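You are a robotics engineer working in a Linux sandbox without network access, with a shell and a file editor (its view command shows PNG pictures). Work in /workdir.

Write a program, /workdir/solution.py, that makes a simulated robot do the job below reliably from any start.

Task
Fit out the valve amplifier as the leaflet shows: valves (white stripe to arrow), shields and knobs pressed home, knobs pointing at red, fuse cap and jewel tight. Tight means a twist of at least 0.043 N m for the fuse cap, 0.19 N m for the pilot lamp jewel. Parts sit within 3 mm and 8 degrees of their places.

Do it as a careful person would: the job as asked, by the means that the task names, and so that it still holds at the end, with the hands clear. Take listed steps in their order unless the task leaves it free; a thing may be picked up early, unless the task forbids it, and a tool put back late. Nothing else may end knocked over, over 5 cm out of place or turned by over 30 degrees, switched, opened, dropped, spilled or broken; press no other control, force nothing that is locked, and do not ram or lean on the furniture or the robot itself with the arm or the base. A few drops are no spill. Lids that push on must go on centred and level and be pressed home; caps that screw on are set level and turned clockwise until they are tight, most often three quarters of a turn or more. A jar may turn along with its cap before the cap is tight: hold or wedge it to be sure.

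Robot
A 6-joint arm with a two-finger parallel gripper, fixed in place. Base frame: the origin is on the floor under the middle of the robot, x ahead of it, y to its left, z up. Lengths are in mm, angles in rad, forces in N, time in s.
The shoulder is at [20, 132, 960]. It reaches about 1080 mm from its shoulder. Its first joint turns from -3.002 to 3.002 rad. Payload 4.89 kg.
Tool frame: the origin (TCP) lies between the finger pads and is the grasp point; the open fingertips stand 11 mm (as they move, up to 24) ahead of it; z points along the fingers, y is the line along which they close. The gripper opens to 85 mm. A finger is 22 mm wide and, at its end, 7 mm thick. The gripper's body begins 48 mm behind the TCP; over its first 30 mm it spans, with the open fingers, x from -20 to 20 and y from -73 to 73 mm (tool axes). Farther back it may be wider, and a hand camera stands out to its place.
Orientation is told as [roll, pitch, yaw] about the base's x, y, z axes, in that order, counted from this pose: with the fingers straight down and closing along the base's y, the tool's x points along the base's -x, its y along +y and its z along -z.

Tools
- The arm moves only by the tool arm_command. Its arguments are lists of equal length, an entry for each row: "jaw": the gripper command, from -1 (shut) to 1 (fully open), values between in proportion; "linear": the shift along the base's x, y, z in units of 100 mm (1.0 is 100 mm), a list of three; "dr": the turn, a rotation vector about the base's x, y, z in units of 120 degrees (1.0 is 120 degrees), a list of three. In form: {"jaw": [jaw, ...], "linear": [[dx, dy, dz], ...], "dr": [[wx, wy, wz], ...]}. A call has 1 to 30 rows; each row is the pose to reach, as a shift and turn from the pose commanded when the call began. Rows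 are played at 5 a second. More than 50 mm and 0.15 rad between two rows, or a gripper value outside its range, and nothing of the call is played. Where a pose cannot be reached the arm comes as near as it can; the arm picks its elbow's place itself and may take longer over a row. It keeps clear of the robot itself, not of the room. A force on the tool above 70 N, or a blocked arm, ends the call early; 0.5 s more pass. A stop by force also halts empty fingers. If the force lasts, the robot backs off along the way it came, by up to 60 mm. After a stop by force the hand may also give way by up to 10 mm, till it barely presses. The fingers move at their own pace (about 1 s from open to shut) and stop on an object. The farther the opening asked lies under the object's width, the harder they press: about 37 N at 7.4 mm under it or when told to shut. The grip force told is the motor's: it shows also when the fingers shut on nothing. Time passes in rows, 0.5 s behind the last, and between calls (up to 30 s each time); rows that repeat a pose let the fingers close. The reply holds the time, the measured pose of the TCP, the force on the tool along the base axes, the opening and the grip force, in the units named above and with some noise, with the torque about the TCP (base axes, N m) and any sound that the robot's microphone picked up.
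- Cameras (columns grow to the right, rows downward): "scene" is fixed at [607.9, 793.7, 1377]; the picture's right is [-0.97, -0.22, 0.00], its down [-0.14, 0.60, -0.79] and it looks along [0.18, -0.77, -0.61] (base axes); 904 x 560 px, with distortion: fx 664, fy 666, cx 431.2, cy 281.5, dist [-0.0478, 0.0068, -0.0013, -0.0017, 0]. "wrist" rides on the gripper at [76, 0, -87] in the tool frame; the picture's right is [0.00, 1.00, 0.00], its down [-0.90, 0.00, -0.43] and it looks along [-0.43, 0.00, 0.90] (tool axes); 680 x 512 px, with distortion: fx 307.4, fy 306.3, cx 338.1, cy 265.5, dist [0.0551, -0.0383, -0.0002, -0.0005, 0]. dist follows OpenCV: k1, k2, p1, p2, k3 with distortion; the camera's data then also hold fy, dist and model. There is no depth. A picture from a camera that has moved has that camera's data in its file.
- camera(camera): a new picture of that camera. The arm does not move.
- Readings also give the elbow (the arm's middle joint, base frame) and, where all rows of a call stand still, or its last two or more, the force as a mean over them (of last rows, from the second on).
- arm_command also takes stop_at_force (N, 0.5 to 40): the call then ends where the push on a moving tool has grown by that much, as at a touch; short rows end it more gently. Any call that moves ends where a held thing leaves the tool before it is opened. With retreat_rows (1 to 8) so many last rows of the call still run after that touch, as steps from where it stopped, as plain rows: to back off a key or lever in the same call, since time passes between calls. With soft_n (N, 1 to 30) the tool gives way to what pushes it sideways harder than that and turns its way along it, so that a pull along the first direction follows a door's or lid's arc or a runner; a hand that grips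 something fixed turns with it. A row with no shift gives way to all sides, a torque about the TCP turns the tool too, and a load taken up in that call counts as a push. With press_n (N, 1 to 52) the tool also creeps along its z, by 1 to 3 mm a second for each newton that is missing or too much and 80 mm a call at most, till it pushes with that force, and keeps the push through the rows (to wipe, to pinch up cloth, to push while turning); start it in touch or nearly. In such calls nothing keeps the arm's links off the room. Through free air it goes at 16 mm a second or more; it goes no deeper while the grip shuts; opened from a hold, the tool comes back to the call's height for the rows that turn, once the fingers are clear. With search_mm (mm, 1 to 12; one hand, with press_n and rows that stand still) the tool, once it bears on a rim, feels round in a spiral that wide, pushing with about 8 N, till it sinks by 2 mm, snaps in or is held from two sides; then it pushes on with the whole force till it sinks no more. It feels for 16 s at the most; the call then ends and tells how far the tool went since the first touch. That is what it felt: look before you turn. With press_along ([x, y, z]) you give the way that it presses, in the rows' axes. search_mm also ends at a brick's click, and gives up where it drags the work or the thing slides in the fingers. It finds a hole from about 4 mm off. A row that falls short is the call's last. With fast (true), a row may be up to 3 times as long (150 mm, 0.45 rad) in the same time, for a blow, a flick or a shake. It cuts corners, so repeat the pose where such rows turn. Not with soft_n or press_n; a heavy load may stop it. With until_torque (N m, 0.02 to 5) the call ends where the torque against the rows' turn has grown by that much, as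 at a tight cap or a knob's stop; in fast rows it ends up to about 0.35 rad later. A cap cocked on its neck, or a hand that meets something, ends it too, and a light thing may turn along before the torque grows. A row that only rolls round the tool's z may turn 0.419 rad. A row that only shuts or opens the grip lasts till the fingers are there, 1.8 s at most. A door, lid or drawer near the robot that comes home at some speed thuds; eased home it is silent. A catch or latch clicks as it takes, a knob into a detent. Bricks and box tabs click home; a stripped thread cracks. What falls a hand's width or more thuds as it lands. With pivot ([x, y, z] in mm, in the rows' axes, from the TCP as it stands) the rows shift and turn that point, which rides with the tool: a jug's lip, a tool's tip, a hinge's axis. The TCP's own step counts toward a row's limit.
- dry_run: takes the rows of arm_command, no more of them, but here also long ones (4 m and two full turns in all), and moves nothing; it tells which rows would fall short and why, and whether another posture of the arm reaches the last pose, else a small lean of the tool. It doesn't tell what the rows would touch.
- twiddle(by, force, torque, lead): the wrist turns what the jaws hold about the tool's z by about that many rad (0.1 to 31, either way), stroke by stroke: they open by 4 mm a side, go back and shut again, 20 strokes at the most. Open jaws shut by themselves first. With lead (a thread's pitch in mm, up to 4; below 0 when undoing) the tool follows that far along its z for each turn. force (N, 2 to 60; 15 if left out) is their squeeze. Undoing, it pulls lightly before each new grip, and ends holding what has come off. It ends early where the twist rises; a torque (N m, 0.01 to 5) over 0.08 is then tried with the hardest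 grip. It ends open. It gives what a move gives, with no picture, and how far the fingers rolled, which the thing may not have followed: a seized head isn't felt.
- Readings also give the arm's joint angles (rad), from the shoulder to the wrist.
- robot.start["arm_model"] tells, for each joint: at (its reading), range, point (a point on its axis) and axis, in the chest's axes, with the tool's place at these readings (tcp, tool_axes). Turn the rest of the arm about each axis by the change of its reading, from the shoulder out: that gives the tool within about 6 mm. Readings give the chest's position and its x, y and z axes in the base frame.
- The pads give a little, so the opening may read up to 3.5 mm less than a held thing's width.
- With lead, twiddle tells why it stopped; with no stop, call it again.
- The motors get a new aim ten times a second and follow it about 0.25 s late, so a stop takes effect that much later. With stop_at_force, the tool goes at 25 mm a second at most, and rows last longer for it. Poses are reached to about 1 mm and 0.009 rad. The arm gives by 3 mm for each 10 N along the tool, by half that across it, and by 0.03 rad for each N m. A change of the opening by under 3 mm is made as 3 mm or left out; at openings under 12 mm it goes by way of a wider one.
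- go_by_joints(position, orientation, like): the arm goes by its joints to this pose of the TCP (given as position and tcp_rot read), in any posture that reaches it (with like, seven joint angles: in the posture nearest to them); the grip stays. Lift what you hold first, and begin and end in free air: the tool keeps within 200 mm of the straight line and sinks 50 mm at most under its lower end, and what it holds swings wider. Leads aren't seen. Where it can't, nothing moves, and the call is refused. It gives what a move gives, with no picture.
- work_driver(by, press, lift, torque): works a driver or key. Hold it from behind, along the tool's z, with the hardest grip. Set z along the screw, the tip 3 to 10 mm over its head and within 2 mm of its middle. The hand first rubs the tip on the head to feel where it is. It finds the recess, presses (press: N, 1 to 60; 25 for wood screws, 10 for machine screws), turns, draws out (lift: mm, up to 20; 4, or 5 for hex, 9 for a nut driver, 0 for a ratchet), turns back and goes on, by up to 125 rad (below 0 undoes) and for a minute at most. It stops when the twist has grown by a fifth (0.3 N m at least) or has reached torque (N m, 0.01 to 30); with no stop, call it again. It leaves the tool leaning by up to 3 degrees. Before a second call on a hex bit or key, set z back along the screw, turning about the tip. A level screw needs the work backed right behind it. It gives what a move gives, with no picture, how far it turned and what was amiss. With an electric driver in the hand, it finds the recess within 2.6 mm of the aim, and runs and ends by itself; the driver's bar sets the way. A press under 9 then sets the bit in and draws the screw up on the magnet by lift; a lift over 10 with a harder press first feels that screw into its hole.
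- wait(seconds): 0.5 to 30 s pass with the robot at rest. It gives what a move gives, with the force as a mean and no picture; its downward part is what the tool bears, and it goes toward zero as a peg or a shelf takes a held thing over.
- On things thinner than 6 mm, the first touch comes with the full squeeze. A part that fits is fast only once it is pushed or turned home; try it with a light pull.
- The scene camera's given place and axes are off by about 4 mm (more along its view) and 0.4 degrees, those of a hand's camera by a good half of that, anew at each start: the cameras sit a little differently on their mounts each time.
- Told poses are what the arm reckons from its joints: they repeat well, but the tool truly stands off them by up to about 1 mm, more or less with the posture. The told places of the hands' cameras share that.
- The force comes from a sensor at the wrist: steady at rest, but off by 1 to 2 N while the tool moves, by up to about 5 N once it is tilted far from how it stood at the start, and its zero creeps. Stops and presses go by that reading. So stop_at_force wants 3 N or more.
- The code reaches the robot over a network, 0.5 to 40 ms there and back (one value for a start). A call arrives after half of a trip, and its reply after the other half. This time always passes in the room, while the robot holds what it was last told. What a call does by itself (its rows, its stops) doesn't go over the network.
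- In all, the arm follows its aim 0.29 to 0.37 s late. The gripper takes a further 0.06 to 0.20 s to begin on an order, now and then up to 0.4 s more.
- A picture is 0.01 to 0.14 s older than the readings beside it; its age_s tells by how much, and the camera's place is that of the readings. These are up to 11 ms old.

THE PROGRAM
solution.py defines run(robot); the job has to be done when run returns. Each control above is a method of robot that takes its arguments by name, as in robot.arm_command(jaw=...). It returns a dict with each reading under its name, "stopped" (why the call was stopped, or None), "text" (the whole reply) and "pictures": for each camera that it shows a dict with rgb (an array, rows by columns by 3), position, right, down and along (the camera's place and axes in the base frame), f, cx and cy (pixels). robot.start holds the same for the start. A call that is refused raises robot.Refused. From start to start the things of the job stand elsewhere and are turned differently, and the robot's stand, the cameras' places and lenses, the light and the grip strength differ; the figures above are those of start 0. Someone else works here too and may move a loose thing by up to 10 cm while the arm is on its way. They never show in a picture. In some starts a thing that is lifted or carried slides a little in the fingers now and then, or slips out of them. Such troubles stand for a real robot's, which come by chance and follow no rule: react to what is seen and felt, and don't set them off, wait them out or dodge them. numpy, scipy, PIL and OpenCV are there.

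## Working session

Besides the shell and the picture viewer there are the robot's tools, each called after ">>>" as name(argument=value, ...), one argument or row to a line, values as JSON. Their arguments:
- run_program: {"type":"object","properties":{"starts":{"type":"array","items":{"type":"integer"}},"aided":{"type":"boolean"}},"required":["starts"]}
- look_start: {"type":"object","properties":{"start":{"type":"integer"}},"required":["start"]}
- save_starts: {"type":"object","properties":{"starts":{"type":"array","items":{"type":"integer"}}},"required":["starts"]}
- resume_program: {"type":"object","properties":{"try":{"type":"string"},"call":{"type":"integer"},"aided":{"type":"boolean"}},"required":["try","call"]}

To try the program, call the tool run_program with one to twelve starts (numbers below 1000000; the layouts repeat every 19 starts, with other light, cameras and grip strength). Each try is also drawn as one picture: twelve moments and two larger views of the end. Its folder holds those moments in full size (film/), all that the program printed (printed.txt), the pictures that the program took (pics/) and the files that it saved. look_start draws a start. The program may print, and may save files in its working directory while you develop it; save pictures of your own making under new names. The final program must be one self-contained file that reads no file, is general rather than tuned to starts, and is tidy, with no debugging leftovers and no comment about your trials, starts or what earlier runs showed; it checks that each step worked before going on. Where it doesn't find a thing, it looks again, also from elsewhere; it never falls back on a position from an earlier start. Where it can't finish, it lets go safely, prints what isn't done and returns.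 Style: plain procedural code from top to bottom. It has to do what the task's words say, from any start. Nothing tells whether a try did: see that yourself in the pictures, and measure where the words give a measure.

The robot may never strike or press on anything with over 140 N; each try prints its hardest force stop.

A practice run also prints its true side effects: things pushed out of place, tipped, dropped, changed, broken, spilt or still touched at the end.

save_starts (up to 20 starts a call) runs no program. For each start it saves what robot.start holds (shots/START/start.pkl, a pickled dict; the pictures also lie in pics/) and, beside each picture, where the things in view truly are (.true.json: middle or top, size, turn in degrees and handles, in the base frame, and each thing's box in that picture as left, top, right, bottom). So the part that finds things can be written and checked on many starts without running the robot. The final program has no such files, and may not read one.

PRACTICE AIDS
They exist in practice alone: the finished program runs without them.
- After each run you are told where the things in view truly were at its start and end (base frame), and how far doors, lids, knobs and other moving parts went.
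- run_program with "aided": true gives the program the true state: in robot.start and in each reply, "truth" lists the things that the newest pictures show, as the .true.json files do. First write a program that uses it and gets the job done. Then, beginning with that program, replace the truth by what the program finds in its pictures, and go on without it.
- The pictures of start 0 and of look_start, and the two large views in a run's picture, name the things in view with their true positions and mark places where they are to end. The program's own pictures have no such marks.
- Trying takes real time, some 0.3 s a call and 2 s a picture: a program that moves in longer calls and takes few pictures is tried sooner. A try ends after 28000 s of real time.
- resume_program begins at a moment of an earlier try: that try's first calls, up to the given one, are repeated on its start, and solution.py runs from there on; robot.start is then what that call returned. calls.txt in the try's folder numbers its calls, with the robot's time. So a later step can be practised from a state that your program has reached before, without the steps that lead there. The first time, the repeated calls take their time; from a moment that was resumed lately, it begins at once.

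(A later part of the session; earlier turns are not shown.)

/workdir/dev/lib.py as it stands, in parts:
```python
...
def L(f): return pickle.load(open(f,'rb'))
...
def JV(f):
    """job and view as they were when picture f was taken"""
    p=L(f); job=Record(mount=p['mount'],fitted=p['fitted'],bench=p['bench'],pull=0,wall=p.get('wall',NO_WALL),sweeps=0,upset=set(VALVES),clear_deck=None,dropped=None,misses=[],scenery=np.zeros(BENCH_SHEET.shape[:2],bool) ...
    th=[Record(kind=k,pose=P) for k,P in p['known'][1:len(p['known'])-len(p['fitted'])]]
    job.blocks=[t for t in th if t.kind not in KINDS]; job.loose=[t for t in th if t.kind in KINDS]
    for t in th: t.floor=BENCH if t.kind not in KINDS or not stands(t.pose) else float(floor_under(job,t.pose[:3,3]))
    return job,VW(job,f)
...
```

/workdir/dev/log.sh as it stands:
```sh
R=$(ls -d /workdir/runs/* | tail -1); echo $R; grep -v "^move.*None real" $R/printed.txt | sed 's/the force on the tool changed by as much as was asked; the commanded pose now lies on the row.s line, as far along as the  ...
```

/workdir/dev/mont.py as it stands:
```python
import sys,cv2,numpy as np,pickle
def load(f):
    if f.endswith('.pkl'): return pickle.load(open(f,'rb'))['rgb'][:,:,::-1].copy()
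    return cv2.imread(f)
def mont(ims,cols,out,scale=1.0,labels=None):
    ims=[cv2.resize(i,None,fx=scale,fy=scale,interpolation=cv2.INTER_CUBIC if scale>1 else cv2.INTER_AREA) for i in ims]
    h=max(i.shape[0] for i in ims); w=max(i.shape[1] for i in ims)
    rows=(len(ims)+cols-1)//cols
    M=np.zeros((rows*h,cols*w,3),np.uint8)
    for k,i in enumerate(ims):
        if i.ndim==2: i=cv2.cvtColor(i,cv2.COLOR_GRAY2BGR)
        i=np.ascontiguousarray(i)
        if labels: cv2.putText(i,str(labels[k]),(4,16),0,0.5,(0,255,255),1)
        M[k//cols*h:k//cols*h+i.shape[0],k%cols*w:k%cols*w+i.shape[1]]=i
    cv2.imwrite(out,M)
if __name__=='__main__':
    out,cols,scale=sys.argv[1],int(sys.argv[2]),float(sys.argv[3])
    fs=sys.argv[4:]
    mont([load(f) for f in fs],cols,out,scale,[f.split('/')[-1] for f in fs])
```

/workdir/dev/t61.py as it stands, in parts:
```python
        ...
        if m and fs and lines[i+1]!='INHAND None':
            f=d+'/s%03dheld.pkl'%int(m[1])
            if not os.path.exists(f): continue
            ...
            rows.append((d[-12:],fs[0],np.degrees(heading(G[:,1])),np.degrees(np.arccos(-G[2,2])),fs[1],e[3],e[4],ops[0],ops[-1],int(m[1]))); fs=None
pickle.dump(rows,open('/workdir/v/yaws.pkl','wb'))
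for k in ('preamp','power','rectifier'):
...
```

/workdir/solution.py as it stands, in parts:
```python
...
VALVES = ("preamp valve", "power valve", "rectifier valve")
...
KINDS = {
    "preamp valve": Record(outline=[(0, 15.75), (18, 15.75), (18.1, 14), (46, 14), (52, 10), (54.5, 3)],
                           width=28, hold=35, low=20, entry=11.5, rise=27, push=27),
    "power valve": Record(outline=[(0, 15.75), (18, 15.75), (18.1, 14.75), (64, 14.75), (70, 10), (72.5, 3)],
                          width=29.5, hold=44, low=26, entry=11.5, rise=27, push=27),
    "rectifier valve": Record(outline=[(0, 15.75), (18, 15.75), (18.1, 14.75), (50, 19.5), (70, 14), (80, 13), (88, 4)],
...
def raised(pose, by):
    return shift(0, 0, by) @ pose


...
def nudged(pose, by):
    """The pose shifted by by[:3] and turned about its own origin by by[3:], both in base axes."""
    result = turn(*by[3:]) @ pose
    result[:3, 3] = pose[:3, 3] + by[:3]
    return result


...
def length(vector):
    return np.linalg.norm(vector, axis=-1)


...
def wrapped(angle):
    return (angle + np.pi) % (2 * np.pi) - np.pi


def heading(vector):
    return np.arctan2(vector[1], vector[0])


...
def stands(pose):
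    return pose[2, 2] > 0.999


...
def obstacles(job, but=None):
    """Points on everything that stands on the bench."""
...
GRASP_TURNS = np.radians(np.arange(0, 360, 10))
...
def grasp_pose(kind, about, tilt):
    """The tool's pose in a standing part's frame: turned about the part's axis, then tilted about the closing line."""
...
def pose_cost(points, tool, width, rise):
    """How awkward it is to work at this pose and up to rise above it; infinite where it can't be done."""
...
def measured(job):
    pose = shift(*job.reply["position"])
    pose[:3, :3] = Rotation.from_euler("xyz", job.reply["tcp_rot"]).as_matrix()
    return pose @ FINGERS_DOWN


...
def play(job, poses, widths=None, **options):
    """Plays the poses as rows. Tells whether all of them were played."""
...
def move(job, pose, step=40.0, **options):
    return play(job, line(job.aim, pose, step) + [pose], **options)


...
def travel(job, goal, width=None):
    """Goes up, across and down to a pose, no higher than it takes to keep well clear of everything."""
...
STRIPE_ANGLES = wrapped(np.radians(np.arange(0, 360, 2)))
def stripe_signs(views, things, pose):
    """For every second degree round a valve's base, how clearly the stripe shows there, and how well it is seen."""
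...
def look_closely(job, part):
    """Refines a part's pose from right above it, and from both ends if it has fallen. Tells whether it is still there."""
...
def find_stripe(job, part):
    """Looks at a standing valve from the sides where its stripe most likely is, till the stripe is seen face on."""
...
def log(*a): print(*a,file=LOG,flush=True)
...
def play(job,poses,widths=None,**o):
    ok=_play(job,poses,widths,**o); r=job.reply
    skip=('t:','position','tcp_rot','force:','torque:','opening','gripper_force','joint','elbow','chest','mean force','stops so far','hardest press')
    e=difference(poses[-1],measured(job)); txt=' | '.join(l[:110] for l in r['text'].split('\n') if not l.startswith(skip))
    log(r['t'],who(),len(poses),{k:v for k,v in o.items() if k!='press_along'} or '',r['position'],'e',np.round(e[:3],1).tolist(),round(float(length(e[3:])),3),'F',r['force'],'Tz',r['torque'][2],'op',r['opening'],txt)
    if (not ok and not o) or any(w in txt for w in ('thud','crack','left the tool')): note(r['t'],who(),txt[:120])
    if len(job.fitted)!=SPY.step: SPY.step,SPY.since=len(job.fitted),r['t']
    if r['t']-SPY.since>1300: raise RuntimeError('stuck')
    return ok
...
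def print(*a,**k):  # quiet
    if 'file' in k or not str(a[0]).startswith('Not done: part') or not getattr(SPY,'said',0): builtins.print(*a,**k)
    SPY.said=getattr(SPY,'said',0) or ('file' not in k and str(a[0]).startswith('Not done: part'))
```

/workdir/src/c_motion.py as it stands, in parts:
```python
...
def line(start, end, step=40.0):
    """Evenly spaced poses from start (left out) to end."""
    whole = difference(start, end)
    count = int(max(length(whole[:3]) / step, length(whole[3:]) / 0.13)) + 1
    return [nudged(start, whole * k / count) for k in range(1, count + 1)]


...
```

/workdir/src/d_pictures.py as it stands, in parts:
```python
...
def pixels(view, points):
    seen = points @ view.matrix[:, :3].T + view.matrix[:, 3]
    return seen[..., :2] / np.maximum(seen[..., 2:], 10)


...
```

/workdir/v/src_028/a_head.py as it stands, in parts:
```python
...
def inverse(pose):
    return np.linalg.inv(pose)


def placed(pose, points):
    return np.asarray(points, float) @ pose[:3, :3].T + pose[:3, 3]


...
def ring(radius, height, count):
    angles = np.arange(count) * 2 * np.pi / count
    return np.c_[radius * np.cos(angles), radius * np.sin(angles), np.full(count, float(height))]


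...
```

View /workdir/v/a.png

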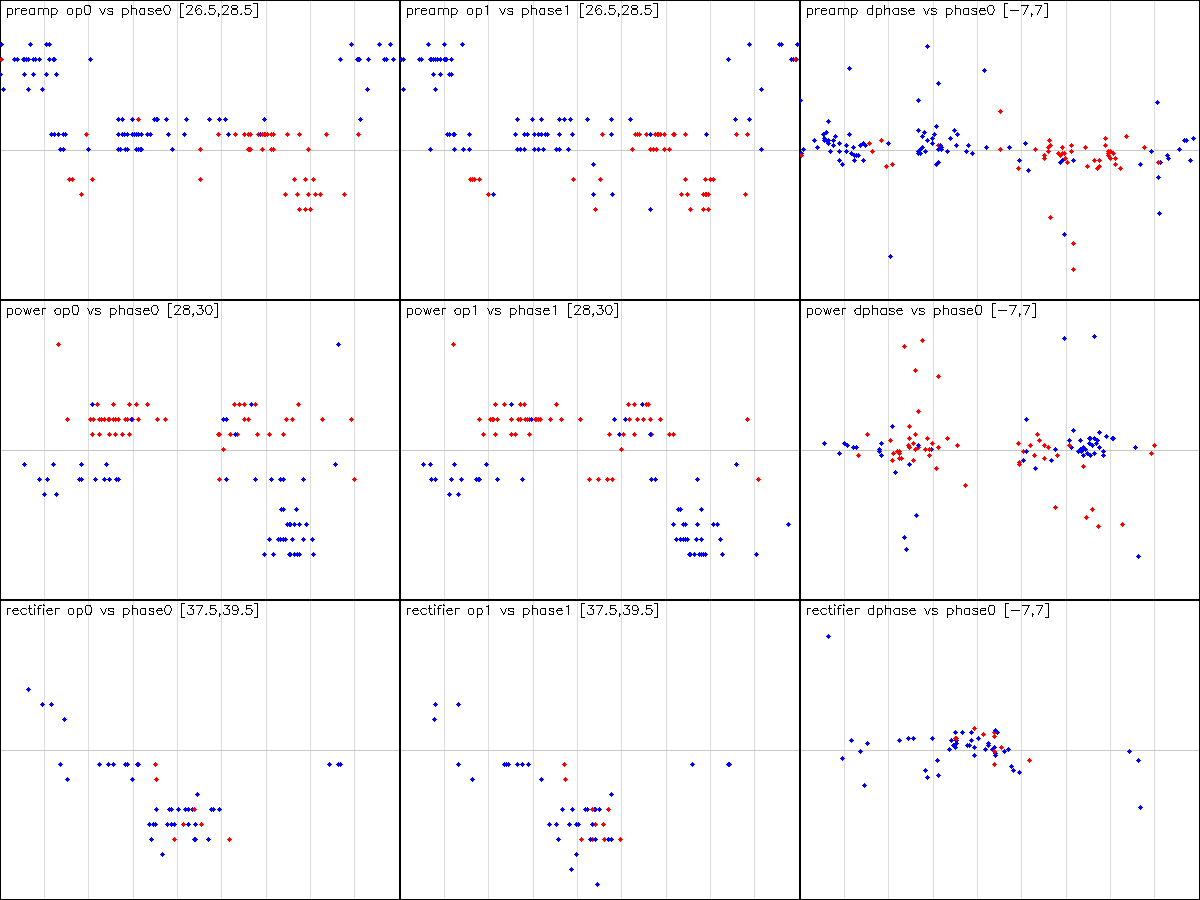

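```bash
cd /workdir && cat > dev/t62.py <<'E'
from lib import *
rows=L('/workdir/v/yaws.pkl')
ims=[]
for k,(lo,hi) in (('preamp',(26.5,28.5)),('power',(28,30))):
    a=np.array([r[2:9] for r in rows if r[1]==k])
    ph0=(a[:,0]-a[:,2])%360-120; ph1=(a[:,0]-a[:,3])%360-120
    for x,y,(l,h),t in ((ph0,a[:,5],(lo,hi),'op0 vs angle 120..240'),(ph0,-(a[:,3]-a[:,2]),(-7,7),'dphase vs angle')):
        im=np.full((220,1200,3),255,np.uint8)
        for g in np.arange(0,121,10): cv2.line(im,(int(g*10),0),(int(g*10),299),(220,220,220)); cv2.putText(im,str(g+120),(int(g*10),215),0,0.4,(0,0,0))
        cv2.line(im,(0,110),(1199,110),(200,200,200)); cv2.rectangle(im,(0,0),(1199,219),(0,0,0))
        for xx,yy,tt in zip(x,y,a[:,1]): cv2.circle(im,(int(xx*10),int(219-(yy-l)/(h-l)*219)),2,(255,0,0) if tt<7 else (0,0,255),-1)
        cv2.putText(im,f'{k} {t} [{l},{h}]',(5,14),0,0.45,(0,0,0)); ims.append(im)
cv2.imwrite('/workdir/v/a.png',np.vstack(ims))
E
cd dev && python3 t62.py
```

```text
(no output)
```

View /workdir/v/a.png

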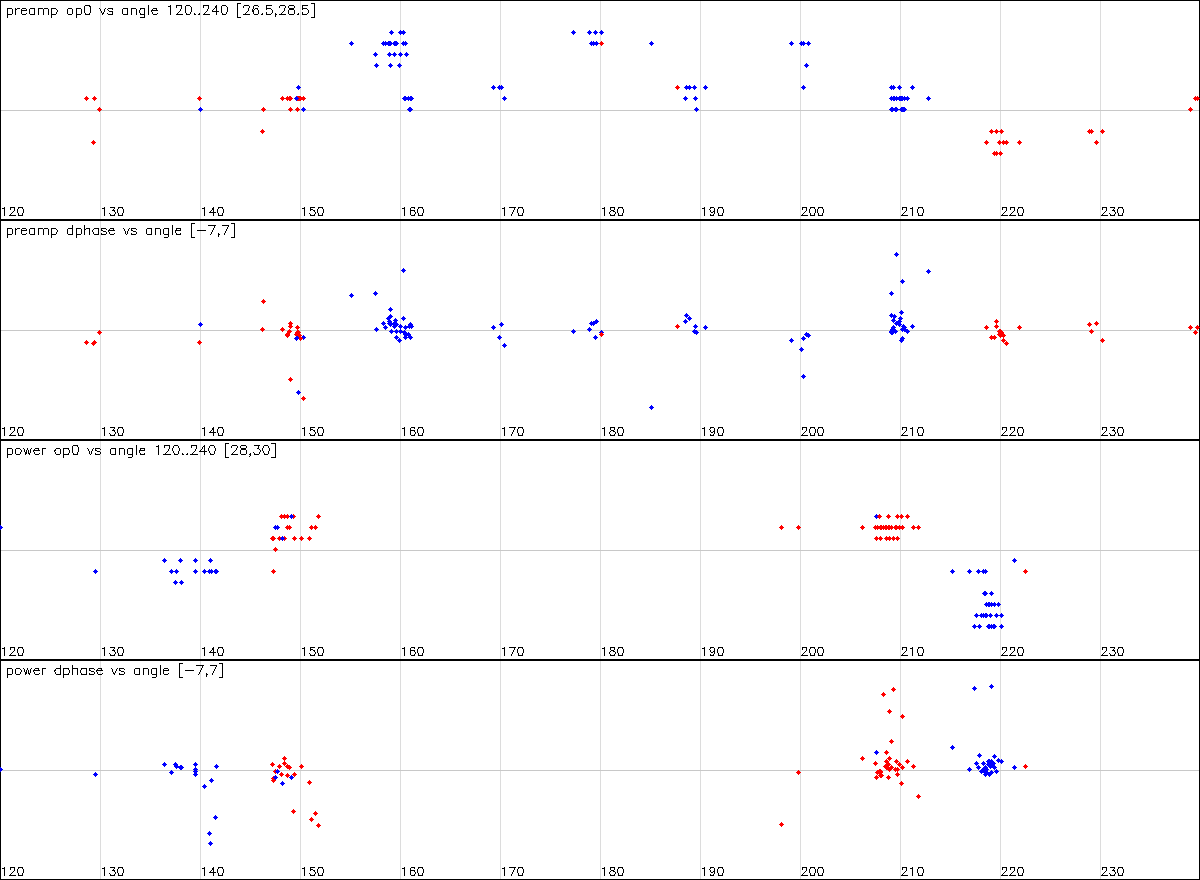

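```bash
cd /workdir && cat > dev/t63.py <<'E'
from lib import *
rows=L('/workdir/v/yaws.pkl')
sel=[r for r in rows if '030_' in r[0]][:20]+[r for r in rows if abs(r[5]-r[4])>3.5 and '02' in r[0][:4]][:4]
ims=[]
for r in sel:
    d=glob.glob('/workdir/runs/*'+r[0].split('/')[-1])[0]
    job,v=JV(d+'/s%03dheld.pkl'%r[9]); k,G=v.held; P=v.tool@inverse(G)
    c=pixels(v,placed(P,(0,0,12))); s=2.0
    M=np.array([[s,0,125-s*c[0]],[0,s,125-s*c[1]]])
    im=np.uint8(255*(np.clip(cv2.warpAffine(v.rgb[...,::-1].copy(),M,(250,250),flags=cv2.INTER_CUBIC),0,255)/255)**0.75)
    for p in pixels(v,placed(P,ring(15.75,0,24))): cv2.circle(im,tuple(np.int32((p-c)*s+125)),0,(0,255,255))
    for p in pixels(v,placed(P,[(0,-15.9,0),(0,-15.9,18)])): cv2.circle(im,tuple(np.int32((p-c)*s+125)),1,(0,0,255),-1)
    cv2.putText(im,f'{r[0][-3:]} {r[1]} {r[2]:.0f} t{r[3]:.0f} e{r[5]}',(3,12),0,0.4,(0,255,0)); ims.append(im)
cv2.imwrite('/workdir/v/a.png',np.vstack([np.hstack(ims[i:i+6]) for i in range(0,24,6)]))
E
cd dev && python3 t63.py; cat ../src/e_looks.py
```

```text
# ---------------------------------------------------------------- what the things look like

# Ranges of log brightness, redness and yellowness, each counted from that of the bench's green mat.
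MATERIALS = {
    "mat": ((-0.7, 0.35), (-0.10, 0.07), (-0.06, 0.08)),
    "black": ((-3.0, -0.25), (0.10, 0.42), (-0.22, 0.11)),
    "sooty": ((-3.0, -0.8), (-0.02, 0.32), (-0.22, 0.02)),
    "charcoal": ((-3.0, 0.0), (0.15, 0.38), (-0.22, -0.04)),
    "hollow": ((-3.0, -0.5), (-0.15, 0.25), (-0.15, 0.08)),
    "steel": ((-1.2, 0.9), (0.13, 0.33), (-0.25, 0.02)),
    "metal": ((0.1, 1.2), (0.17, 0.35), (-0.22, -0.04)),
    "paint": ((-0.6, 0.8), (0.13, 0.25), (-0.21, -0.12)),
    "cream": ((-0.15, 1.1), (0.21, 0.33), (-0.08, 0.10)),
    "red": ((-1.4, 0.2), (0.66, 2.50), (-0.20, 0.18)),
    "brown": ((-1.0, -0.05), (0.45, 0.68), (-0.03, 0.35)),
    "wood": ((-0.2, 0.8), (0.36, 0.50), (0.05, 0.20)),
    "shaded wood": ((-1.1, -0.1), (0.33, 0.62), (0.05, 0.38)),
    "mirror": ((-3.0, 3.0), (-3.0, 3.0), (-3.0, 3.0)),
}
MATERIAL_NUMBER = {name: number for number, name in enumerate(MATERIALS)}
MATERIAL_RANGES = np.float32(list(MATERIALS.values()))
MAT, MIRROR = MATERIAL_NUMBER["mat"], MATERIAL_NUMBER["mirror"]


def turned(*outline):
    return np.vstack([ring(radius, height, 20) for height, radius in outline])


def valve_pieces(material, top, radius):
    return [(material, turned((0, 15.75), (18, 15.75))), ("steel", turned((-10, 8.5), (0, 9))),
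            ("steel", turned((26, 10.5))), ("steel", turned((19, 7.5), (top - 14, 7.5))),
            ("steel", turned((top - 14, radius - 0.5), (top - 7.5, radius - 1), (top - 2.5, radius - 5), (top, 2)))]


# Each thing as convex pieces: material and corners. The first piece is the one that is searched for.
PIECES = {
    "preamp valve": valve_pieces("red", 54.5, 14),
    "power valve": valve_pieces("black", 72.5, 14.75),
    "rectifier valve": valve_pieces("brown", 88, 13.5),
    "shield": [("metal", turned((62, 19.3), (66, 17.8))), ("hollow", turned((66.1, 8.7))), ("mirror", turned((0, 20), (60, 20)))],
    "fuse": [("metal", turned((0, 3.15), (32, 3.15)))],
    "jewel": [("red", turned((9.5, 8.7), (12.5, 7.9), (15.3, 5.4), (17, 1))), ("mirror", turned((0, 10), (9.5, 10)))],
    "fuse cap": [("charcoal", turned((16, 9.3))), ("sooty", turned((0, 9.5), (15, 9.5)))],
    "knob": [("cream", turned((0, 11.2), (3, 11.2))), ("cream", turned((3, 7.5), (16, 7))),
             ("cream", np.vstack([lattice((-4.2, 4.2), (-12, 7), (3, 15.5)), lattice((-0.6, 0.6), 17, (3, 15.5))])),
             ("steel", lattice((-0.7, 0.7), (1, 16), 16))],
    "valve block": [("wood", lattice((-150, 150), (-26, 26), 0)), ("shaded wood", lattice((-150, 150), (-26, 26), (-20, 0)))]
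                   + [("shaded wood", turned((0.5, 11)) + (x, 0, 0)) for x in BLOCK_HOLES],
    "fuse block": [("wood", lattice((-22, 22), (-18, 18), 0)), ("shaded wood", lattice((-22, 22), (-18, 18), (-16, 0)))],
    "chassis": [("steel", lattice((-180, 180), (-95, 95), (-55, 0))), ("paint", lattice((-180, 180), (-95, 95), 0)),
                ("charcoal", lattice((-176, 176), (-91, -36), 0)),
                ("charcoal", np.vstack([lattice((72, 158), (57, 79), (0, 67)), lattice((82, 148), (44, 92), (8, 57))])),
                ("charcoal", np.vstack([lattice((-54, 14), (57, 79), (0, 53)), lattice((-45, 5), (44, 92), (7, 45))])),
                ("metal", turned((0, 16), (51, 16)) + (-110, 68, 0))]
               + [("mirror", turned((0, 19), (8, 19)) + (x, 0, 0)) for x in SOCKETS]
               + [("mirror", turned((0, 11), (13, 6)) + (x, -60, 0)) for x in SHAFTS + [65]],
}
# The rectifier's glass bulge shows only from straight above.
BULGE = ("steel", turned((50, 19.3)))
# The parts that look different when they lie, and the tilt at which each part lies.
LYING_PIECES = {
    "shield": [("steel", turned((0, 20), (60, 20), (66, 17.8))), ("mat", turned((66.1, 17.8))), ("steel", turned((66.2, 8.7)))],
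    "fuse": [("steel", turned((0, 3.15), (32, 3.15)))],
    "jewel": [("red", turned((9.5, 8.7), (12.5, 7.9), (15.3, 5.4), (17, 1))), ("steel", turned((0, 10), (9.5, 10))),
              ("red", turned((-0.1, 6)))],
    "fuse cap": [("black", turned((0, 9.5), (16, 9.5)))],
}
LYING_TILT = {"preamp valve": 1.62, "power valve": 1.59, "rectifier valve": 1.5, "shield": 1.57, "fuse": 1.57,
              "jewel": 2.16, "fuse cap": 1.57, "knob": 1.92}


def pieces_of(kind, pose):
    if kind == "shield" and pose[2, 2] < -0.999:
        return [("steel", turned((0, 19.3))), ("hollow", turned((-0.1, 5))), ("mirror", turned((1, 20), (66, 20)))]
    return PIECES[kind] if stands(pose) else LYING_PIECES.get(kind, PIECES[kind])


def corners_of(kind):
    return np.vstack([corners for _, corners in PIECES[kind]])


def middle_of(part):
    return placed(part.pose, corners_of(part.kind).mean(0))


def in_painting_order(view, kind, pose):
    """The thing's pieces as material and pixels, those that lie behind first. On the deck a shield mirrors only grey."""
    eye, pieces = placed(inverse(pose), view.pose[:3, 3]), pieces_of(kind, pose)
    if kind == "rectifier valve" and length(eye[:2]) < 0.2 * eye[2]:
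        pieces = pieces + [BULGE]
    if kind == "shield" and view.change is not None:
        pieces = LYING_PIECES[kind][:1]
    pieces = sorted(pieces, key=lambda piece: -abs(eye[2] - piece[1][:, 2].mean()))
    return [(material, pixels(view, placed(pose, corners))) for material, corners in pieces]


def tints(view):
    """Each pixel's brightness, redness and yellowness, counted from the mat's."""
    if view.tints is None:
        red, green, blue = np.moveaxis(np.log(cv2.GaussianBlur(view.rgb, (0, 0), 0.8) + 10), -1, 0)
        view.tints = np.dstack([green, red - green, green - blue])
        mat = (red - green < -0.14) & (green - blue > 0.03) & ~view.hidden
        view.tints -= np.median(view.tints[mat], axis=0) if mat.sum() > 2000 else np.float32((4.65, -0.24, 0.18))
    return view.tints


def likeness(tint, material):
    """From 0 to 1, how well the tints suit the material, given by its number, or one for each pixel."""
    ranges = MATERIAL_RANGES[material]
    excess = (tint - np.clip(tint, ranges[..., 0], ranges[..., 1])) / np.float32((0.2, 0.05, 0.04))
    return np.exp(-0.5 * np.einsum("...i,...i", excess, excess))


def known_things(job, but=None):
    """Kind and pose of everything that has been found."""
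    return ([("chassis", job.chassis)] + [(thing.kind, thing.pose) for thing in job.blocks + job.loose if thing is not but]
            + [(kind, job.chassis @ shift(*place)) for kind, place in job.fitted])


def backdrop(view, things, point=None):
    """The material expected at each pixel, and where known things hide what is at the point."""
    eye = view.pose[:3, 3]
    expected, hidden = np.zeros(view.hidden.shape, np.uint8), np.uint8(view.hidden)
    for kind, pose in sorted(things, key=lambda thing: (thing[0] in KINDS, -length(thing[1][:3, 3] - eye))):
        for material, corners in in_painting_order(view, kind, pose):
            paint(expected, corners, MATERIAL_NUMBER[material])
        if point is not None:
            local_eye, local_point = placed(inverse(pose), [eye, point])
            for _, corners in PIECES[kind]:
                nearest = np.clip(local_point, corners.min(0), corners.max(0))
                if (local_eye - nearest) @ (local_point - nearest) < 0:
                    paint(hidden, pixels(view, placed(pose, corners)), 1)
    return expected, hidden > 0


# ---------------------------------------------------------------- matching a thing to pictures

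def cut_outs(views, things, kind, pose, margin):
    """From each view, the patch round a thing, with how much better than the backdrop each of its materials suits."""
    corners = placed(pose, corners_of(kind))
    middle, patches = corners.mean(0), []
    materials = sorted({piece[0] for piece in PIECES[kind] + LYING_PIECES.get(kind, [])} - {"mirror"})
    for view in views:
        spots = pixels(view, corners)
        border = margin * view.lens[0, 0] / max((middle - view.pose[:3, 3]) @ view.pose[:3, 2], 10) + 4
        left, top = np.int32(np.clip(spots.min(0) - border, 0, view.hidden.shape[::-1]))
        right, bottom = np.int32(np.clip(spots.max(0) + border, 0, view.hidden.shape[::-1]))
        if min(right - left, bottom - top) < 1.5 * border:
            continue
        window = np.s_[top:bottom, left:right]
        expected, hidden = (image[window] for image in backdrop(view, things, middle))
        if view.change is not None:
            shown, behind = ~hidden, 1 - view.change[window]
        else:
            shown = ~hidden & (expected != MIRROR) & ((expected == MAT) | (kind in KINDS))
            behind = likeness(tints(view)[window], expected)
        suits = np.array([behind] + [likeness(tints(view)[window], MATERIAL_NUMBER[name]) for name in materials])
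        gains = np.array([cv2.GaussianBlur((np.maximum(suit, 0.35) - behind) * shown, (0, 0), 0.8) for suit in suits])
        patches.append(Record(view=view, corner=(left, top), shown=shown, expected=expected, suits=suits, gains=gains,
                              materials=["mirror"] + materials))
    return patches


def drawn(patch, kind, pose):
    """The thing in the patch: 0 beside it, else 1 plus the place of the material in the patch's list."""
    image = np.zeros(patch.shown.shape, np.uint8)
    for material, corners in in_painting_order(patch.view, kind, pose):
        paint(image, corners - patch.corner, 1 + patch.materials.index(material))
    return image


def evidence(patches, kind, pose):
    """How many more pixels are accounted for with the thing at this pose than without it."""
    total = 0.0
    for patch in patches:
        image = drawn(patch, kind, pose)
        total += sum(patch.gains[k][image == k + 1].sum() for k in range(1, len(patch.gains)))
    return total


def agreement(patches, kind, pose):
    """From 0 to 1 each, how well the pictures show the thing's main colour, its body, and the backdrop all round it."""
    sums = np.zeros((3, 2))
    for patch in patches:
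        image = drawn(patch, kind, pose)
        near = cv2.dilate(image, np.ones((5, 5), np.uint8)) > 0
        far = cv2.dilate(image, np.ones((11, 11), np.uint8)) > (0 if stands(pose) else 1)
        rim = patch.suits[0][far & ~near & patch.shown]
        sums[2] += rim.sum(), rim.size
        for k, material in list(enumerate(patch.materials))[1:]:
            area = (image == k + 1) & patch.shown
            telling = 1 - likeness(MATERIAL_RANGES[MATERIAL_NUMBER[material]].mean(-1), patch.expected[area])
            sums[1] += patch.gains[k][area] @ telling, telling.sum()
            if material == pieces_of(kind, pose)[0][0]:
                sums[0] += patch.suits[k][area].sum(), area.sum()
    return np.maximum(sums[:, 0], 0) / (sums[:, 1] + 25)


def best_pose(score, start, steps, finest):
    """Climbs to the nudge of the start pose that scores best; steps are the first strides along the six ways."""
    strides = [stride for stride in np.diag(np.array(steps, float)) if stride.any()]
    nudge, best, scale = np.zeros(6), score(start), 1.0
    for _ in range(80):
        before = best
        for stride in strides:
            for sense in (scale, -scale):
                trial = score(nudged(start, nudge + sense * stride))
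                if trial > best:
                    nudge, best = nudge + sense * stride, trial
                    break
        scale /= 1 if best > before else 2
        if scale < finest:
            break
    return nudged(start, nudge)


def floor_under(job, points):
    """The height of what a thing would rest on at these points."""
    floor = np.full(points.shape[:-1], BENCH)
    for kind, pose in known_things(job)[:1 + len(job.blocks)]:
        inside = (np.abs(placed(inverse(pose), points)) < PIECES[kind][0][1].max(0))[..., :2].all(-1)
        floor = np.where(inside, pose[2, 3], floor)
    return floor


def resting(kind, pose, floor):
    """The pose let down till the thing rests on the floor, or in the hole of a block if it stands upright there."""
    corners = np.vstack([corners_of(kind)] + [ring(4, -PINS, 12)] * (kind in VALVES))
    in_hole = stands(pose) and BENCH < floor < DECK
    sunk = in_hole * (PINS if kind in VALVES else 12 if kind == "fuse" else 0)
    return raised(pose, floor - sunk - (corners @ pose[2, :3]).min() - pose[2, 3])


def leans(kind, pose):
    return kind not in SMALL and abs(pose[2, 2]) < 0.999 and abs(tilt_of(pose) - LYING_TILT[kind]) > 0.003


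def match(patches, kind, pose, floor, stride=3.0, finest=0.1):
    """The resting pose near the given one that suits the patches best."""
    spin = {"knob": 0.2, "fuse block": 0.1, "valve block": 0.03}.get(kind, 0) if stands(pose) else 0.12
    tip, middle = 0.12 * leans(kind, pose), shift(*corners_of(kind).mean(0))

    def settled(centred):
        return resting(kind, centred @ inverse(middle), floor)

    return settled(best_pose(lambda trial: evidence(patches, kind, settled(trial)), pose @ middle,
                             (stride, stride, 0, tip, tip, spin), finest))


def stances(kind, fallen):
    """The ways in which a thing of this kind may rest: lists of turns that differ only in heading."""
    headings = [turn(0, 0, yaw) for yaw in np.radians(np.arange(0, 360, 20))]
    ways = [headings[:9], headings[9:]] if kind == "knob" else [headings[:1] if kind in KINDS else headings[:9]]
    tilts = [LYING_TILT[kind]] + [1.0, 0.55] * (kind not in SMALL) + [3.1] * (kind == "knob") if fallen else []
    on_its_head = [[turn(0, np.pi, 0)]] * (fallen and kind == "shield")
    return ways + on_its_head + [[way @ turn(0, tilt, 0) @ turn(0, 0, side) for way in headings]
                                 for tilt in tilts for side in (0, np.pi)[:len(ways)]]
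```

View /workdir/v/a.png

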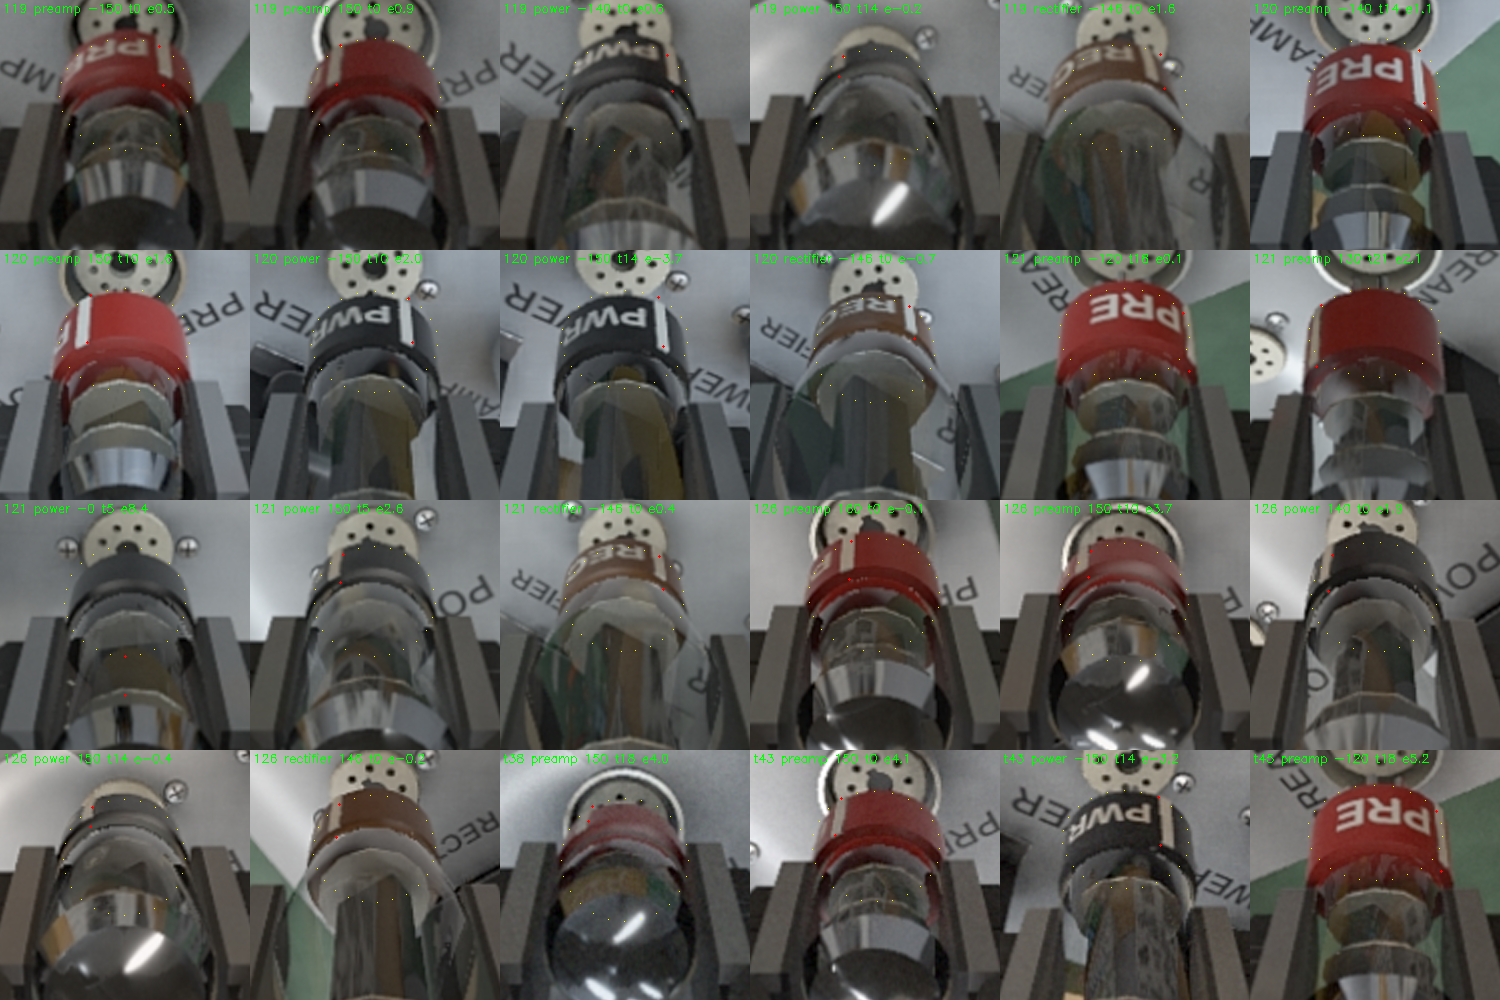

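```bash
cd /workdir && cat src/u_run.py src/t_chassis.py | head -70; cat > dev/facets.py <<'E'


def carry_out(job, kind, place):
    if job.fitted or getattr(job, 'over', 0): return False
    job.over = 1
    def true_of(part):
        T = [t for t in job.robot.camera(camera='wrist')['truth'] if t['name'] == part.kind]
        return min(T, key=lambda t: length(np.array(t['centre'][:2]) - part.pose[:2, 3]))
    for kind in VALVES:
        part = [p for p in job.loose if p.kind == kind and stands(p.pose)][0]
        look_closely(job, part); find_stripe(job, part)
        pts = obstacles(job, part); w = KINDS[kind].width + 9
        tool = min((part.pose @ grasp_pose(kind, a, 0) for a in GRASP_TURNS), key=lambda t: pose_cost(pts, t, w + 5, 25))
        travel(job, raised(tool, 70), w + 5); move(job, tool, step=10)
        for k in range(64):
            t0 = true_of(part)
            tool[:2, 3] = np.array(t0['centre'][:2]) + SPY.off[:2] * 0.5
            play(job, [tool] * 3 + [raised(tool, 3)] * 2, [w, w, 0, 0, 0]); op0 = job.reply['opening']
            h0 = np.degrees(heading(measured(job)[:, 1]))
            job.reply = job.robot.wait(seconds=8); op1 = job.reply['opening']
            t1 = true_of(part); h1 = np.degrees(heading(measured(job)[:, 1]))
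            log('FACET', kind[:3], round((h0 - t0['yaw']) % 360, 2), round((h1 - t1['yaw']) % 360, 2), op0, op1, t1.get('tilt'))
            nxt = nudged(tool, np.r_[0, 0, 0, 0, 0, -np.radians(2.9)])
            play(job, [raised(nxt, 3)] * 2 + [nxt] * 4, [0] * 5 + [w])
        move(job, raised(tool, 80))
    return False
E
sh dev/build.sh dev/facets.py; sed -i 's/SPY.since>1300/SPY.since>13000/' solution.py
```

```text
# ---------------------------------------------------------------- the job

def run(robot):
    """Finds everything, fits the parts one by one, and ends with the hand clear. All that is known is kept in job."""
    job = Record(robot=robot, reply=robot.start, width=85, held=None, heard="", tare=np.zeros(6), mount=np.zeros(6),
                 chassis=shift(2000, 0, DECK), bench=None, blocks=[], loose=[], fitted=[], clutter=np.zeros((0, 3)),
                 wall=NO_WALL, clear_deck=None, dropped=None, upset=set(VALVES), surveys=0, sweeps=0, misses=[],
                 in_doubt=True, pull=0)
    job.aim = measured(job)
    try:
        if survey(job):
            home = job.chassis
            bring_within_reach(job)
            for kind, place in STEPS:
                if not carry_out(job, kind, place):
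                    break
            if not push_chassis_back(job, home):
                print("Not done: the chassis isn't back in its place.")
            travel(job, within_reach(job.bench @ shift(-260, 0, 260) @ FINGERS_DOWN), 85)
        else:
            print("The chassis can't be found.")
    except robot.Refused as refusal:
        print("The robot refused a move:", refusal)
        if job.held:
            put_down(job, [])
    for number, (kind, _) in enumerate(STEPS, 1):
        if number > len(job.fitted):
            print(f"Not done: part {number} of {len(STEPS)}, a {kind}.")
# ---------------------------------------------------------------- bringing the chassis within reach

def all_in_reach(chassis, most):
    """Whether, with the chassis at this pose, the hand can get at every place in its turn at no more than this cost."""
    for number, (kind, place) in enumerate(STEPS):
        stage = Record(chassis=chassis, blocks=[], loose=[], fitted=STEPS[:number], clutter=np.zeros((0, 3)), wall=NO_WALL)
        points = obstacles(stage)
        rounds = ([grasp_pose(kind, about, tilt) for about in GRASP_TURNS] for tilt in UPRIGHT_TILTS)
        if not any(arrival_costs(points, kind, chassis @ shift(*place), grasps[9::18] if kind == "knob" else grasps).min() < most
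                   for grasps in rounds):
            return False
    return True


def pull_needed(job):
    """How far the chassis has to come, transformers first, for the arm to reach all its places."""
    if job.chassis[:3, 1] @ outward(job.chassis[:3, 3]) > 0 or all_in_reach(job.chassis, 3.5):
        return 0
    return next((distance for distance in range(5, 140, 5) if all_in_reach(job.chassis @ shift(0, distance, 0), 2.5)), 140) + 2


def in_the_way(job, points, margin):
    """Which points lie within the margin of where the chassis, or a block that it shoves along, has yet to go."""
    lanes = [(-180, 180, 0, 95 + job.pull)]
    for block in job.blocks:
        x, y, _ = placed(inverse(job.chassis) @ block.pose, corners_of(block.kind)).T
        shove = max((front - y.min() for left, right, back, front in lanes
                     if x.max() > left - 10 and x.min() < right + 10 and y.max() > back), default=0)
        if shove > 0:
            lanes.append((x.min(), x.max(), y.mean(), y.max() + shove))
    x, y, _ = placed(inverse(job.chassis), points).T
    return np.any([(x > left - margin) & (x < right + margin) & (y > back) & (y < front + margin)
                   for left, right, back, front in lanes], axis=0)


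def must_go_first(job, part):
    """Whether the pull would run into a part on the mat, or leave no room to take it."""
    corners, after = placed(part.pose, corners_of(part.kind)), Record(**vars(job))
    after.chassis = job.chassis @ shift(0, job.pull + 8, 0)
    if part.floor != BENCH or not in_the_way(job, corners, 60).any():
        return False
    places = resting_places(job, part, not stands(part.pose))
1866 solution.py
```

>>> run_program(
  starts=[0],
  aided=true,
)

```text
start 0: the program ran to its end; ended at 2698 s after 1023 calls; force stops 0; side effects: none; picture: runs/031_start0/film.png
truly, at the start (base frame, mm): amplifier chassis middle [856.0, 202.0, 801.0], turned 87.0 degrees; mains fuse middle [686.0, 50.0, 760.0], turned -84.0 degrees; preamp valve middle [706.0, 303.0, 781.0], turned -66.0 degrees; preamp valve middle [705.0, 123.0, 781.0], turned -126.0 degrees; valve shield middle [794.0, -62.0, 773.0], turned -118.0 degrees; valve shield middle [680.0, -184.0, 773.0], turned -76.0 degrees; power valve middle [707.0, 363.0, 790.0], turned -106.0 degrees; power valve middle [705.0, 183.0, 790.0], turned -51.0 degrees; rectifier valve middle [706.0, 243.0, 797.0], turned -116.0 degrees; fuse cap middle [639.0, 144.0, 748.0], turned -155.0 degrees; pilot lamp jewel middle [618.0, -61.0, 748.0], turned -74.0 degrees; pointer knob middle [640.0, 361.0, 748.0], turned -46.0 degrees; pointer knob middle [634.0, 288.0, 748.0], turned -139.0 degrees; pointer knob middle [641.0, 206.0, 748.0], turned -16.0 degrees; valve block middle [706.0, 243.0, 750.0], turned -91.0 degrees; fuse block middle [686.0, 50.0, 748.0], turned -84.0 degrees
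truly, at the end (base frame, mm): amplifier chassis middle [856.0, 202.0, 801.0], turned 87.0 degrees; mains fuse middle [686.0, 50.0, 760.0], turned -84.0 degrees; preamp valve middle [712.0, 299.0, 781.0], turned 120.0 degrees; preamp valve middle [705.0, 122.0, 781.0], turned -126.0 degrees; valve shield middle [794.0, -62.0, 773.0], turned -118.0 degrees; valve shield middle [680.0, -184.0, 773.0], turned -76.0 degrees; power valve middle [710.0, 362.0, 790.0], turned -106.0 degrees; power valve middle [706.0, 180.0, 790.0], turned 133.0 degrees; rectifier valve middle [705.0, 242.0, 797.0], turned 68.0 degrees; fuse cap middle [639.0, 144.0, 748.0], turned -155.0 degrees; pilot lamp jewel middle [618.0, -61.0, 748.0], turned -74.0 degrees; pointer knob middle [640.0, 361.0, 748.0], turned -46.0 degrees; pointer knob middle [634.0, 288.0, 748.0], turned -139.0 degrees; pointer knob middle [641.0, 206.0, 748.0], turned -16.0 degrees; valve block middle [708.0, 242.0, 750.0], turned -91.0 degrees; fuse block middle [686.0, 50.0, 748.0], turned -84.0 degrees
Not done: part 1 of 13, a preamp valve.
 | cpu 31
```

```bash
cd /workdir && cat > dev/t64.py <<'E'
from lib import *
R=[l.split()[1:] for d in sys.argv[1:] for l in open(f'/workdir/runs/{d}/log.txt') if l.startswith('FACET')]
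ims=[]
for k,(lo,hi) in (('pre',(26,28.5)),('pow',(27.5,30)),('rec',(37,39.5))):
    a=np.array([[float(x) for x in r[1:5]] for r in R if r[0]==k])
    x=(a[:,0]-90)%180
    for y,(l,h),t in ((a[:,3],(lo,hi),'opening'),(a[:,1]-a[:,0],(-3,3),'turn')):
        im=np.full((150,1260,3),255,np.uint8)
        for g in np.arange(0,181,22.5): cv2.line(im,(int(g*7),0),(int(g*7),299),(200,200,200)); cv2.putText(im,str(g+90),(int(g*7),145),0,0.4,(0,0,0))
        cv2.line(im,(0,75),(1259,75),(200,200,200)); cv2.rectangle(im,(0,0),(1259,149),(0,0,0))
        for xx,yy in zip(x,y): cv2.circle(im,(int(xx*7),int(np.clip(149-(yy-l)/(h-l)*149,2,147))),3,(255,0,0),-1)
        cv2.putText(im,f'{k} {t} [{l},{h}]',(5,14),0,0.45,(0,0,0)); ims.append(im)
cv2.imwrite('/workdir/v/a.png',np.vstack(ims))
E
cd dev && python3 t64.py 031_start0
```

```text
(no output)
```

View /workdir/v/a.png

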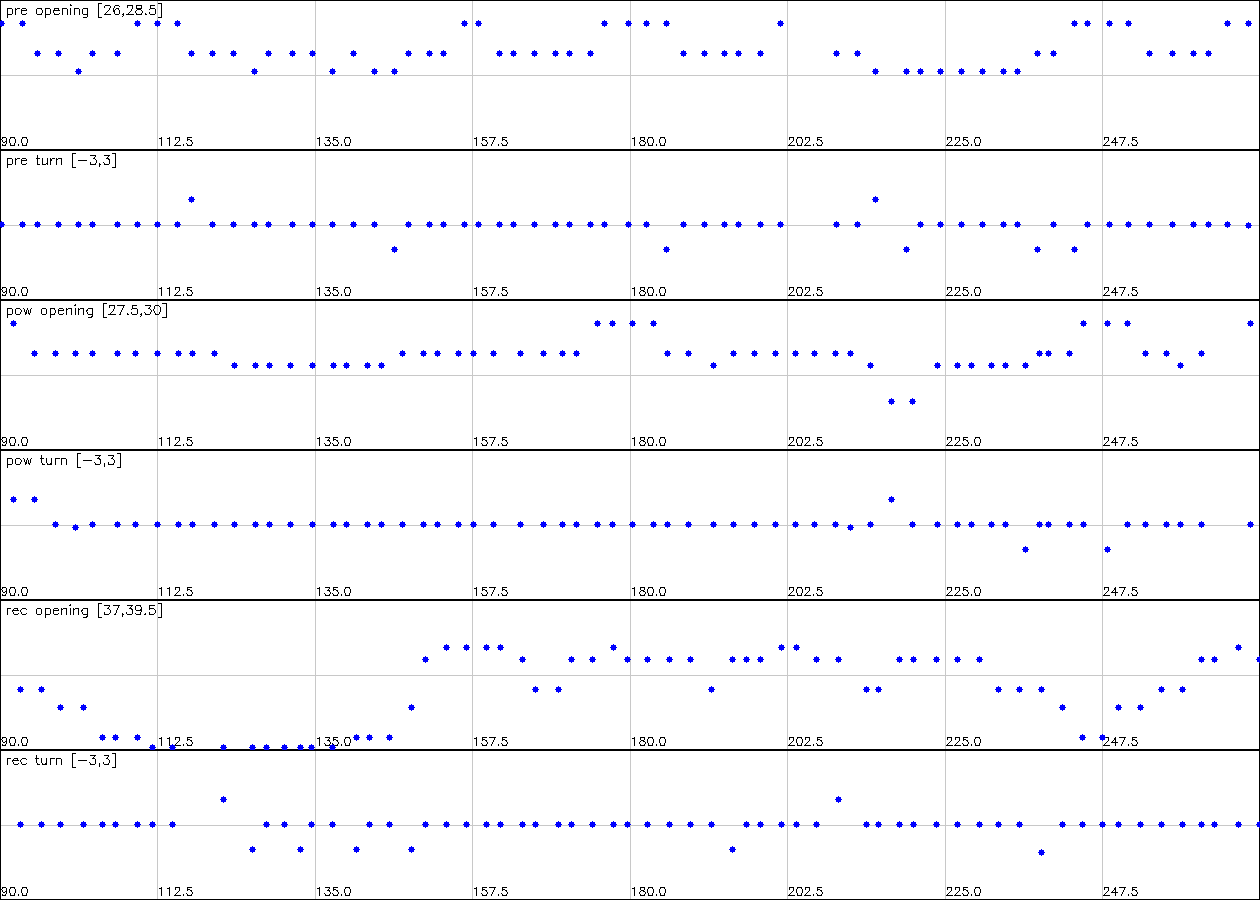

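```bash
cd /workdir && cp v/solution_028.py solution.py && cat > dev/t65.py <<'E'
from lib import *
rows=[r for r in L('/workdir/v/yaws.pkl') if '011_' not in r[0] and '012_' not in r[0]]
out=[]
for r in rows:
    d=glob.glob('/workdir/runs/*'+r[0].split('/')[-1])[0]
    try: job,v=JV(d+'/s%03dheld.pkl'%r[9])
    except KeyError: continue
    k,G=v.held; P=v.tool@inverse(G)
    s,w=stripe_signs([v],[],P); s[np.abs(STRIPE_ANGLES)>np.radians(20)]=0
    peak=STRIPE_ANGLES[np.argmax(s)]; o=wrapped(STRIPE_ANGLES-peak)
    a=np.degrees(peak+np.average(o,weights=np.maximum(s-s.max()/3,0)*(abs(o)<.25))) if s.max()>0 else np.nan
    eye=placed(inverse(P),v.pose[:3,3])
    out.append((VALVES.index(k),r[2]%360,length(eye[:2]),r[5],a,s.max(),r[4],r[0],r[9]))
pickle.dump(out,open('/workdir/v/inhand.pkl','wb'))
A=np.array([o[:7] for o in out])
for k in range(3):
  for lo,hi in ((0,135),(135,175),(175,185),(185,225),(225,361)):
    for near in (0,1):
        a=A[(A[:,0]==k)&(A[:,1]>=lo)&(A[:,1]<hi)&((A[:,2]<70)==near)]
        if not len(a): continue
        g=a[a[:,5]>0.2]; e=g[:,4]-g[:,3]
        print(VALVES[k][:5],lo,hi,'steep' if near else 'open ',len(a),'seen',len(g),'>.1',(a[:,5]>.1).sum(),('mean %.1f sd %.1f max %.1f'%(e.mean(),e.std(),abs(e).max()) if len(g) else ''))
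E
cd dev && OMP_NUM_THREADS=1 python3 t65.py; grep "FACET rec" ../runs/031_start0/log.txt | awk '{printf "%d:%s ", ($3+90)%180+90,$6}'; python3 - <<'E'
import pickle
R=pickle.load(open('/workdir/v/yaws.pkl','rb'))
print([(r[0][-3:],round(r[2]%360-r[4]),round(r[3]),round(r[5]-r[4],1),r[6],r[8]) for r in R if r[1]=='rectifier' and 100<r[2]<156])
E
```

```text
pream 0 135 open  4 seen 0 >.1 0 
pream 0 135 steep 2 seen 0 >.1 0 
pream 135 175 open  48 seen 48 >.1 48 mean -0.3 sd 3.9 max 6.9
pream 135 175 steep 7 seen 3 >.1 5 mean 0.3 sd 1.6 max 2.3
pream 175 185 open  8 seen 7 >.1 8 mean -0.6 sd 2.8 max 4.1
pream 185 225 open  50 seen 50 >.1 50 mean 0.2 sd 3.4 max 8.8
pream 185 225 steep 1 seen 1 >.1 1 mean -2.6 sd 0.0 max 2.6
pream 225 361 open  8 seen 0 >.1 0 
pream 225 361 steep 2 seen 0 >.1 0 
power 0 135 open  2 seen 0 >.1 0 
power 135 175 open  17 seen 11 >.1 13 mean 0.0 sd 3.0 max 4.3
power 135 175 steep 15 seen 8 >.1 8 mean 2.6 sd 4.2 max 8.7
power 185 225 open  65 seen 58 >.1 60 mean -0.3 sd 3.3 max 7.5
power 185 225 steep 1 seen 1 >.1 1 mean 2.7 sd 0.0 max 2.7
power 225 361 steep 2 seen 0 >.1 0 
recti 135 175 open  2 seen 2 >.1 2 mean -1.8 sd 5.4 max 7.2
recti 135 175 steep 9 seen 6 >.1 6 mean 1.3 sd 3.5 max 5.9
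recti 185 225 open  34 seen 33 >.1 34 mean 0.4 sd 4.4 max 12.4
recti 185 225 steep 6 seen 2 >.1 4 mean 0.1 sd 5.3 max 5.4
121:35.1 126:35.6 128:35.9 130:36.4 132:36.9 134:36.4 137:36.9 140:37.2 142:37.2 145:37.2 148:37.7 150:38.5 153:38.7 156:38.7 159:38.7 161:38.7 164:38.5 166:38.0 169:38.0 171:38.5 174:38.5 177:38.7 179:38.5 182:38.5 185:38.5 188:38.5 191:38.0 194:38.5 196:38.5 198:38.5 201:38.7 203:38.7 206:38.5 209:38.5 213:38.0 215:38.0 218:38.5 220:38.5 223:38.5 226:38.5 229:38.5 232:38.0 235:38.0 238:38.0 241:37.7 244:37.2 247:37.2 249:37.7 252:37.7 255:38.0 258:38.0 261:38.5 263:38.5 266:38.7 269:38.5 92:38.0 95:38.0 98:37.7 101:37.7 104:37.2 106:37.2 109:37.2 111:36.9 114:36.4 [('t76', 144, 0, -0.4, -0.3, 37.2), ('126', 147, 0, 0.1, -0.1, 37.2)]
```

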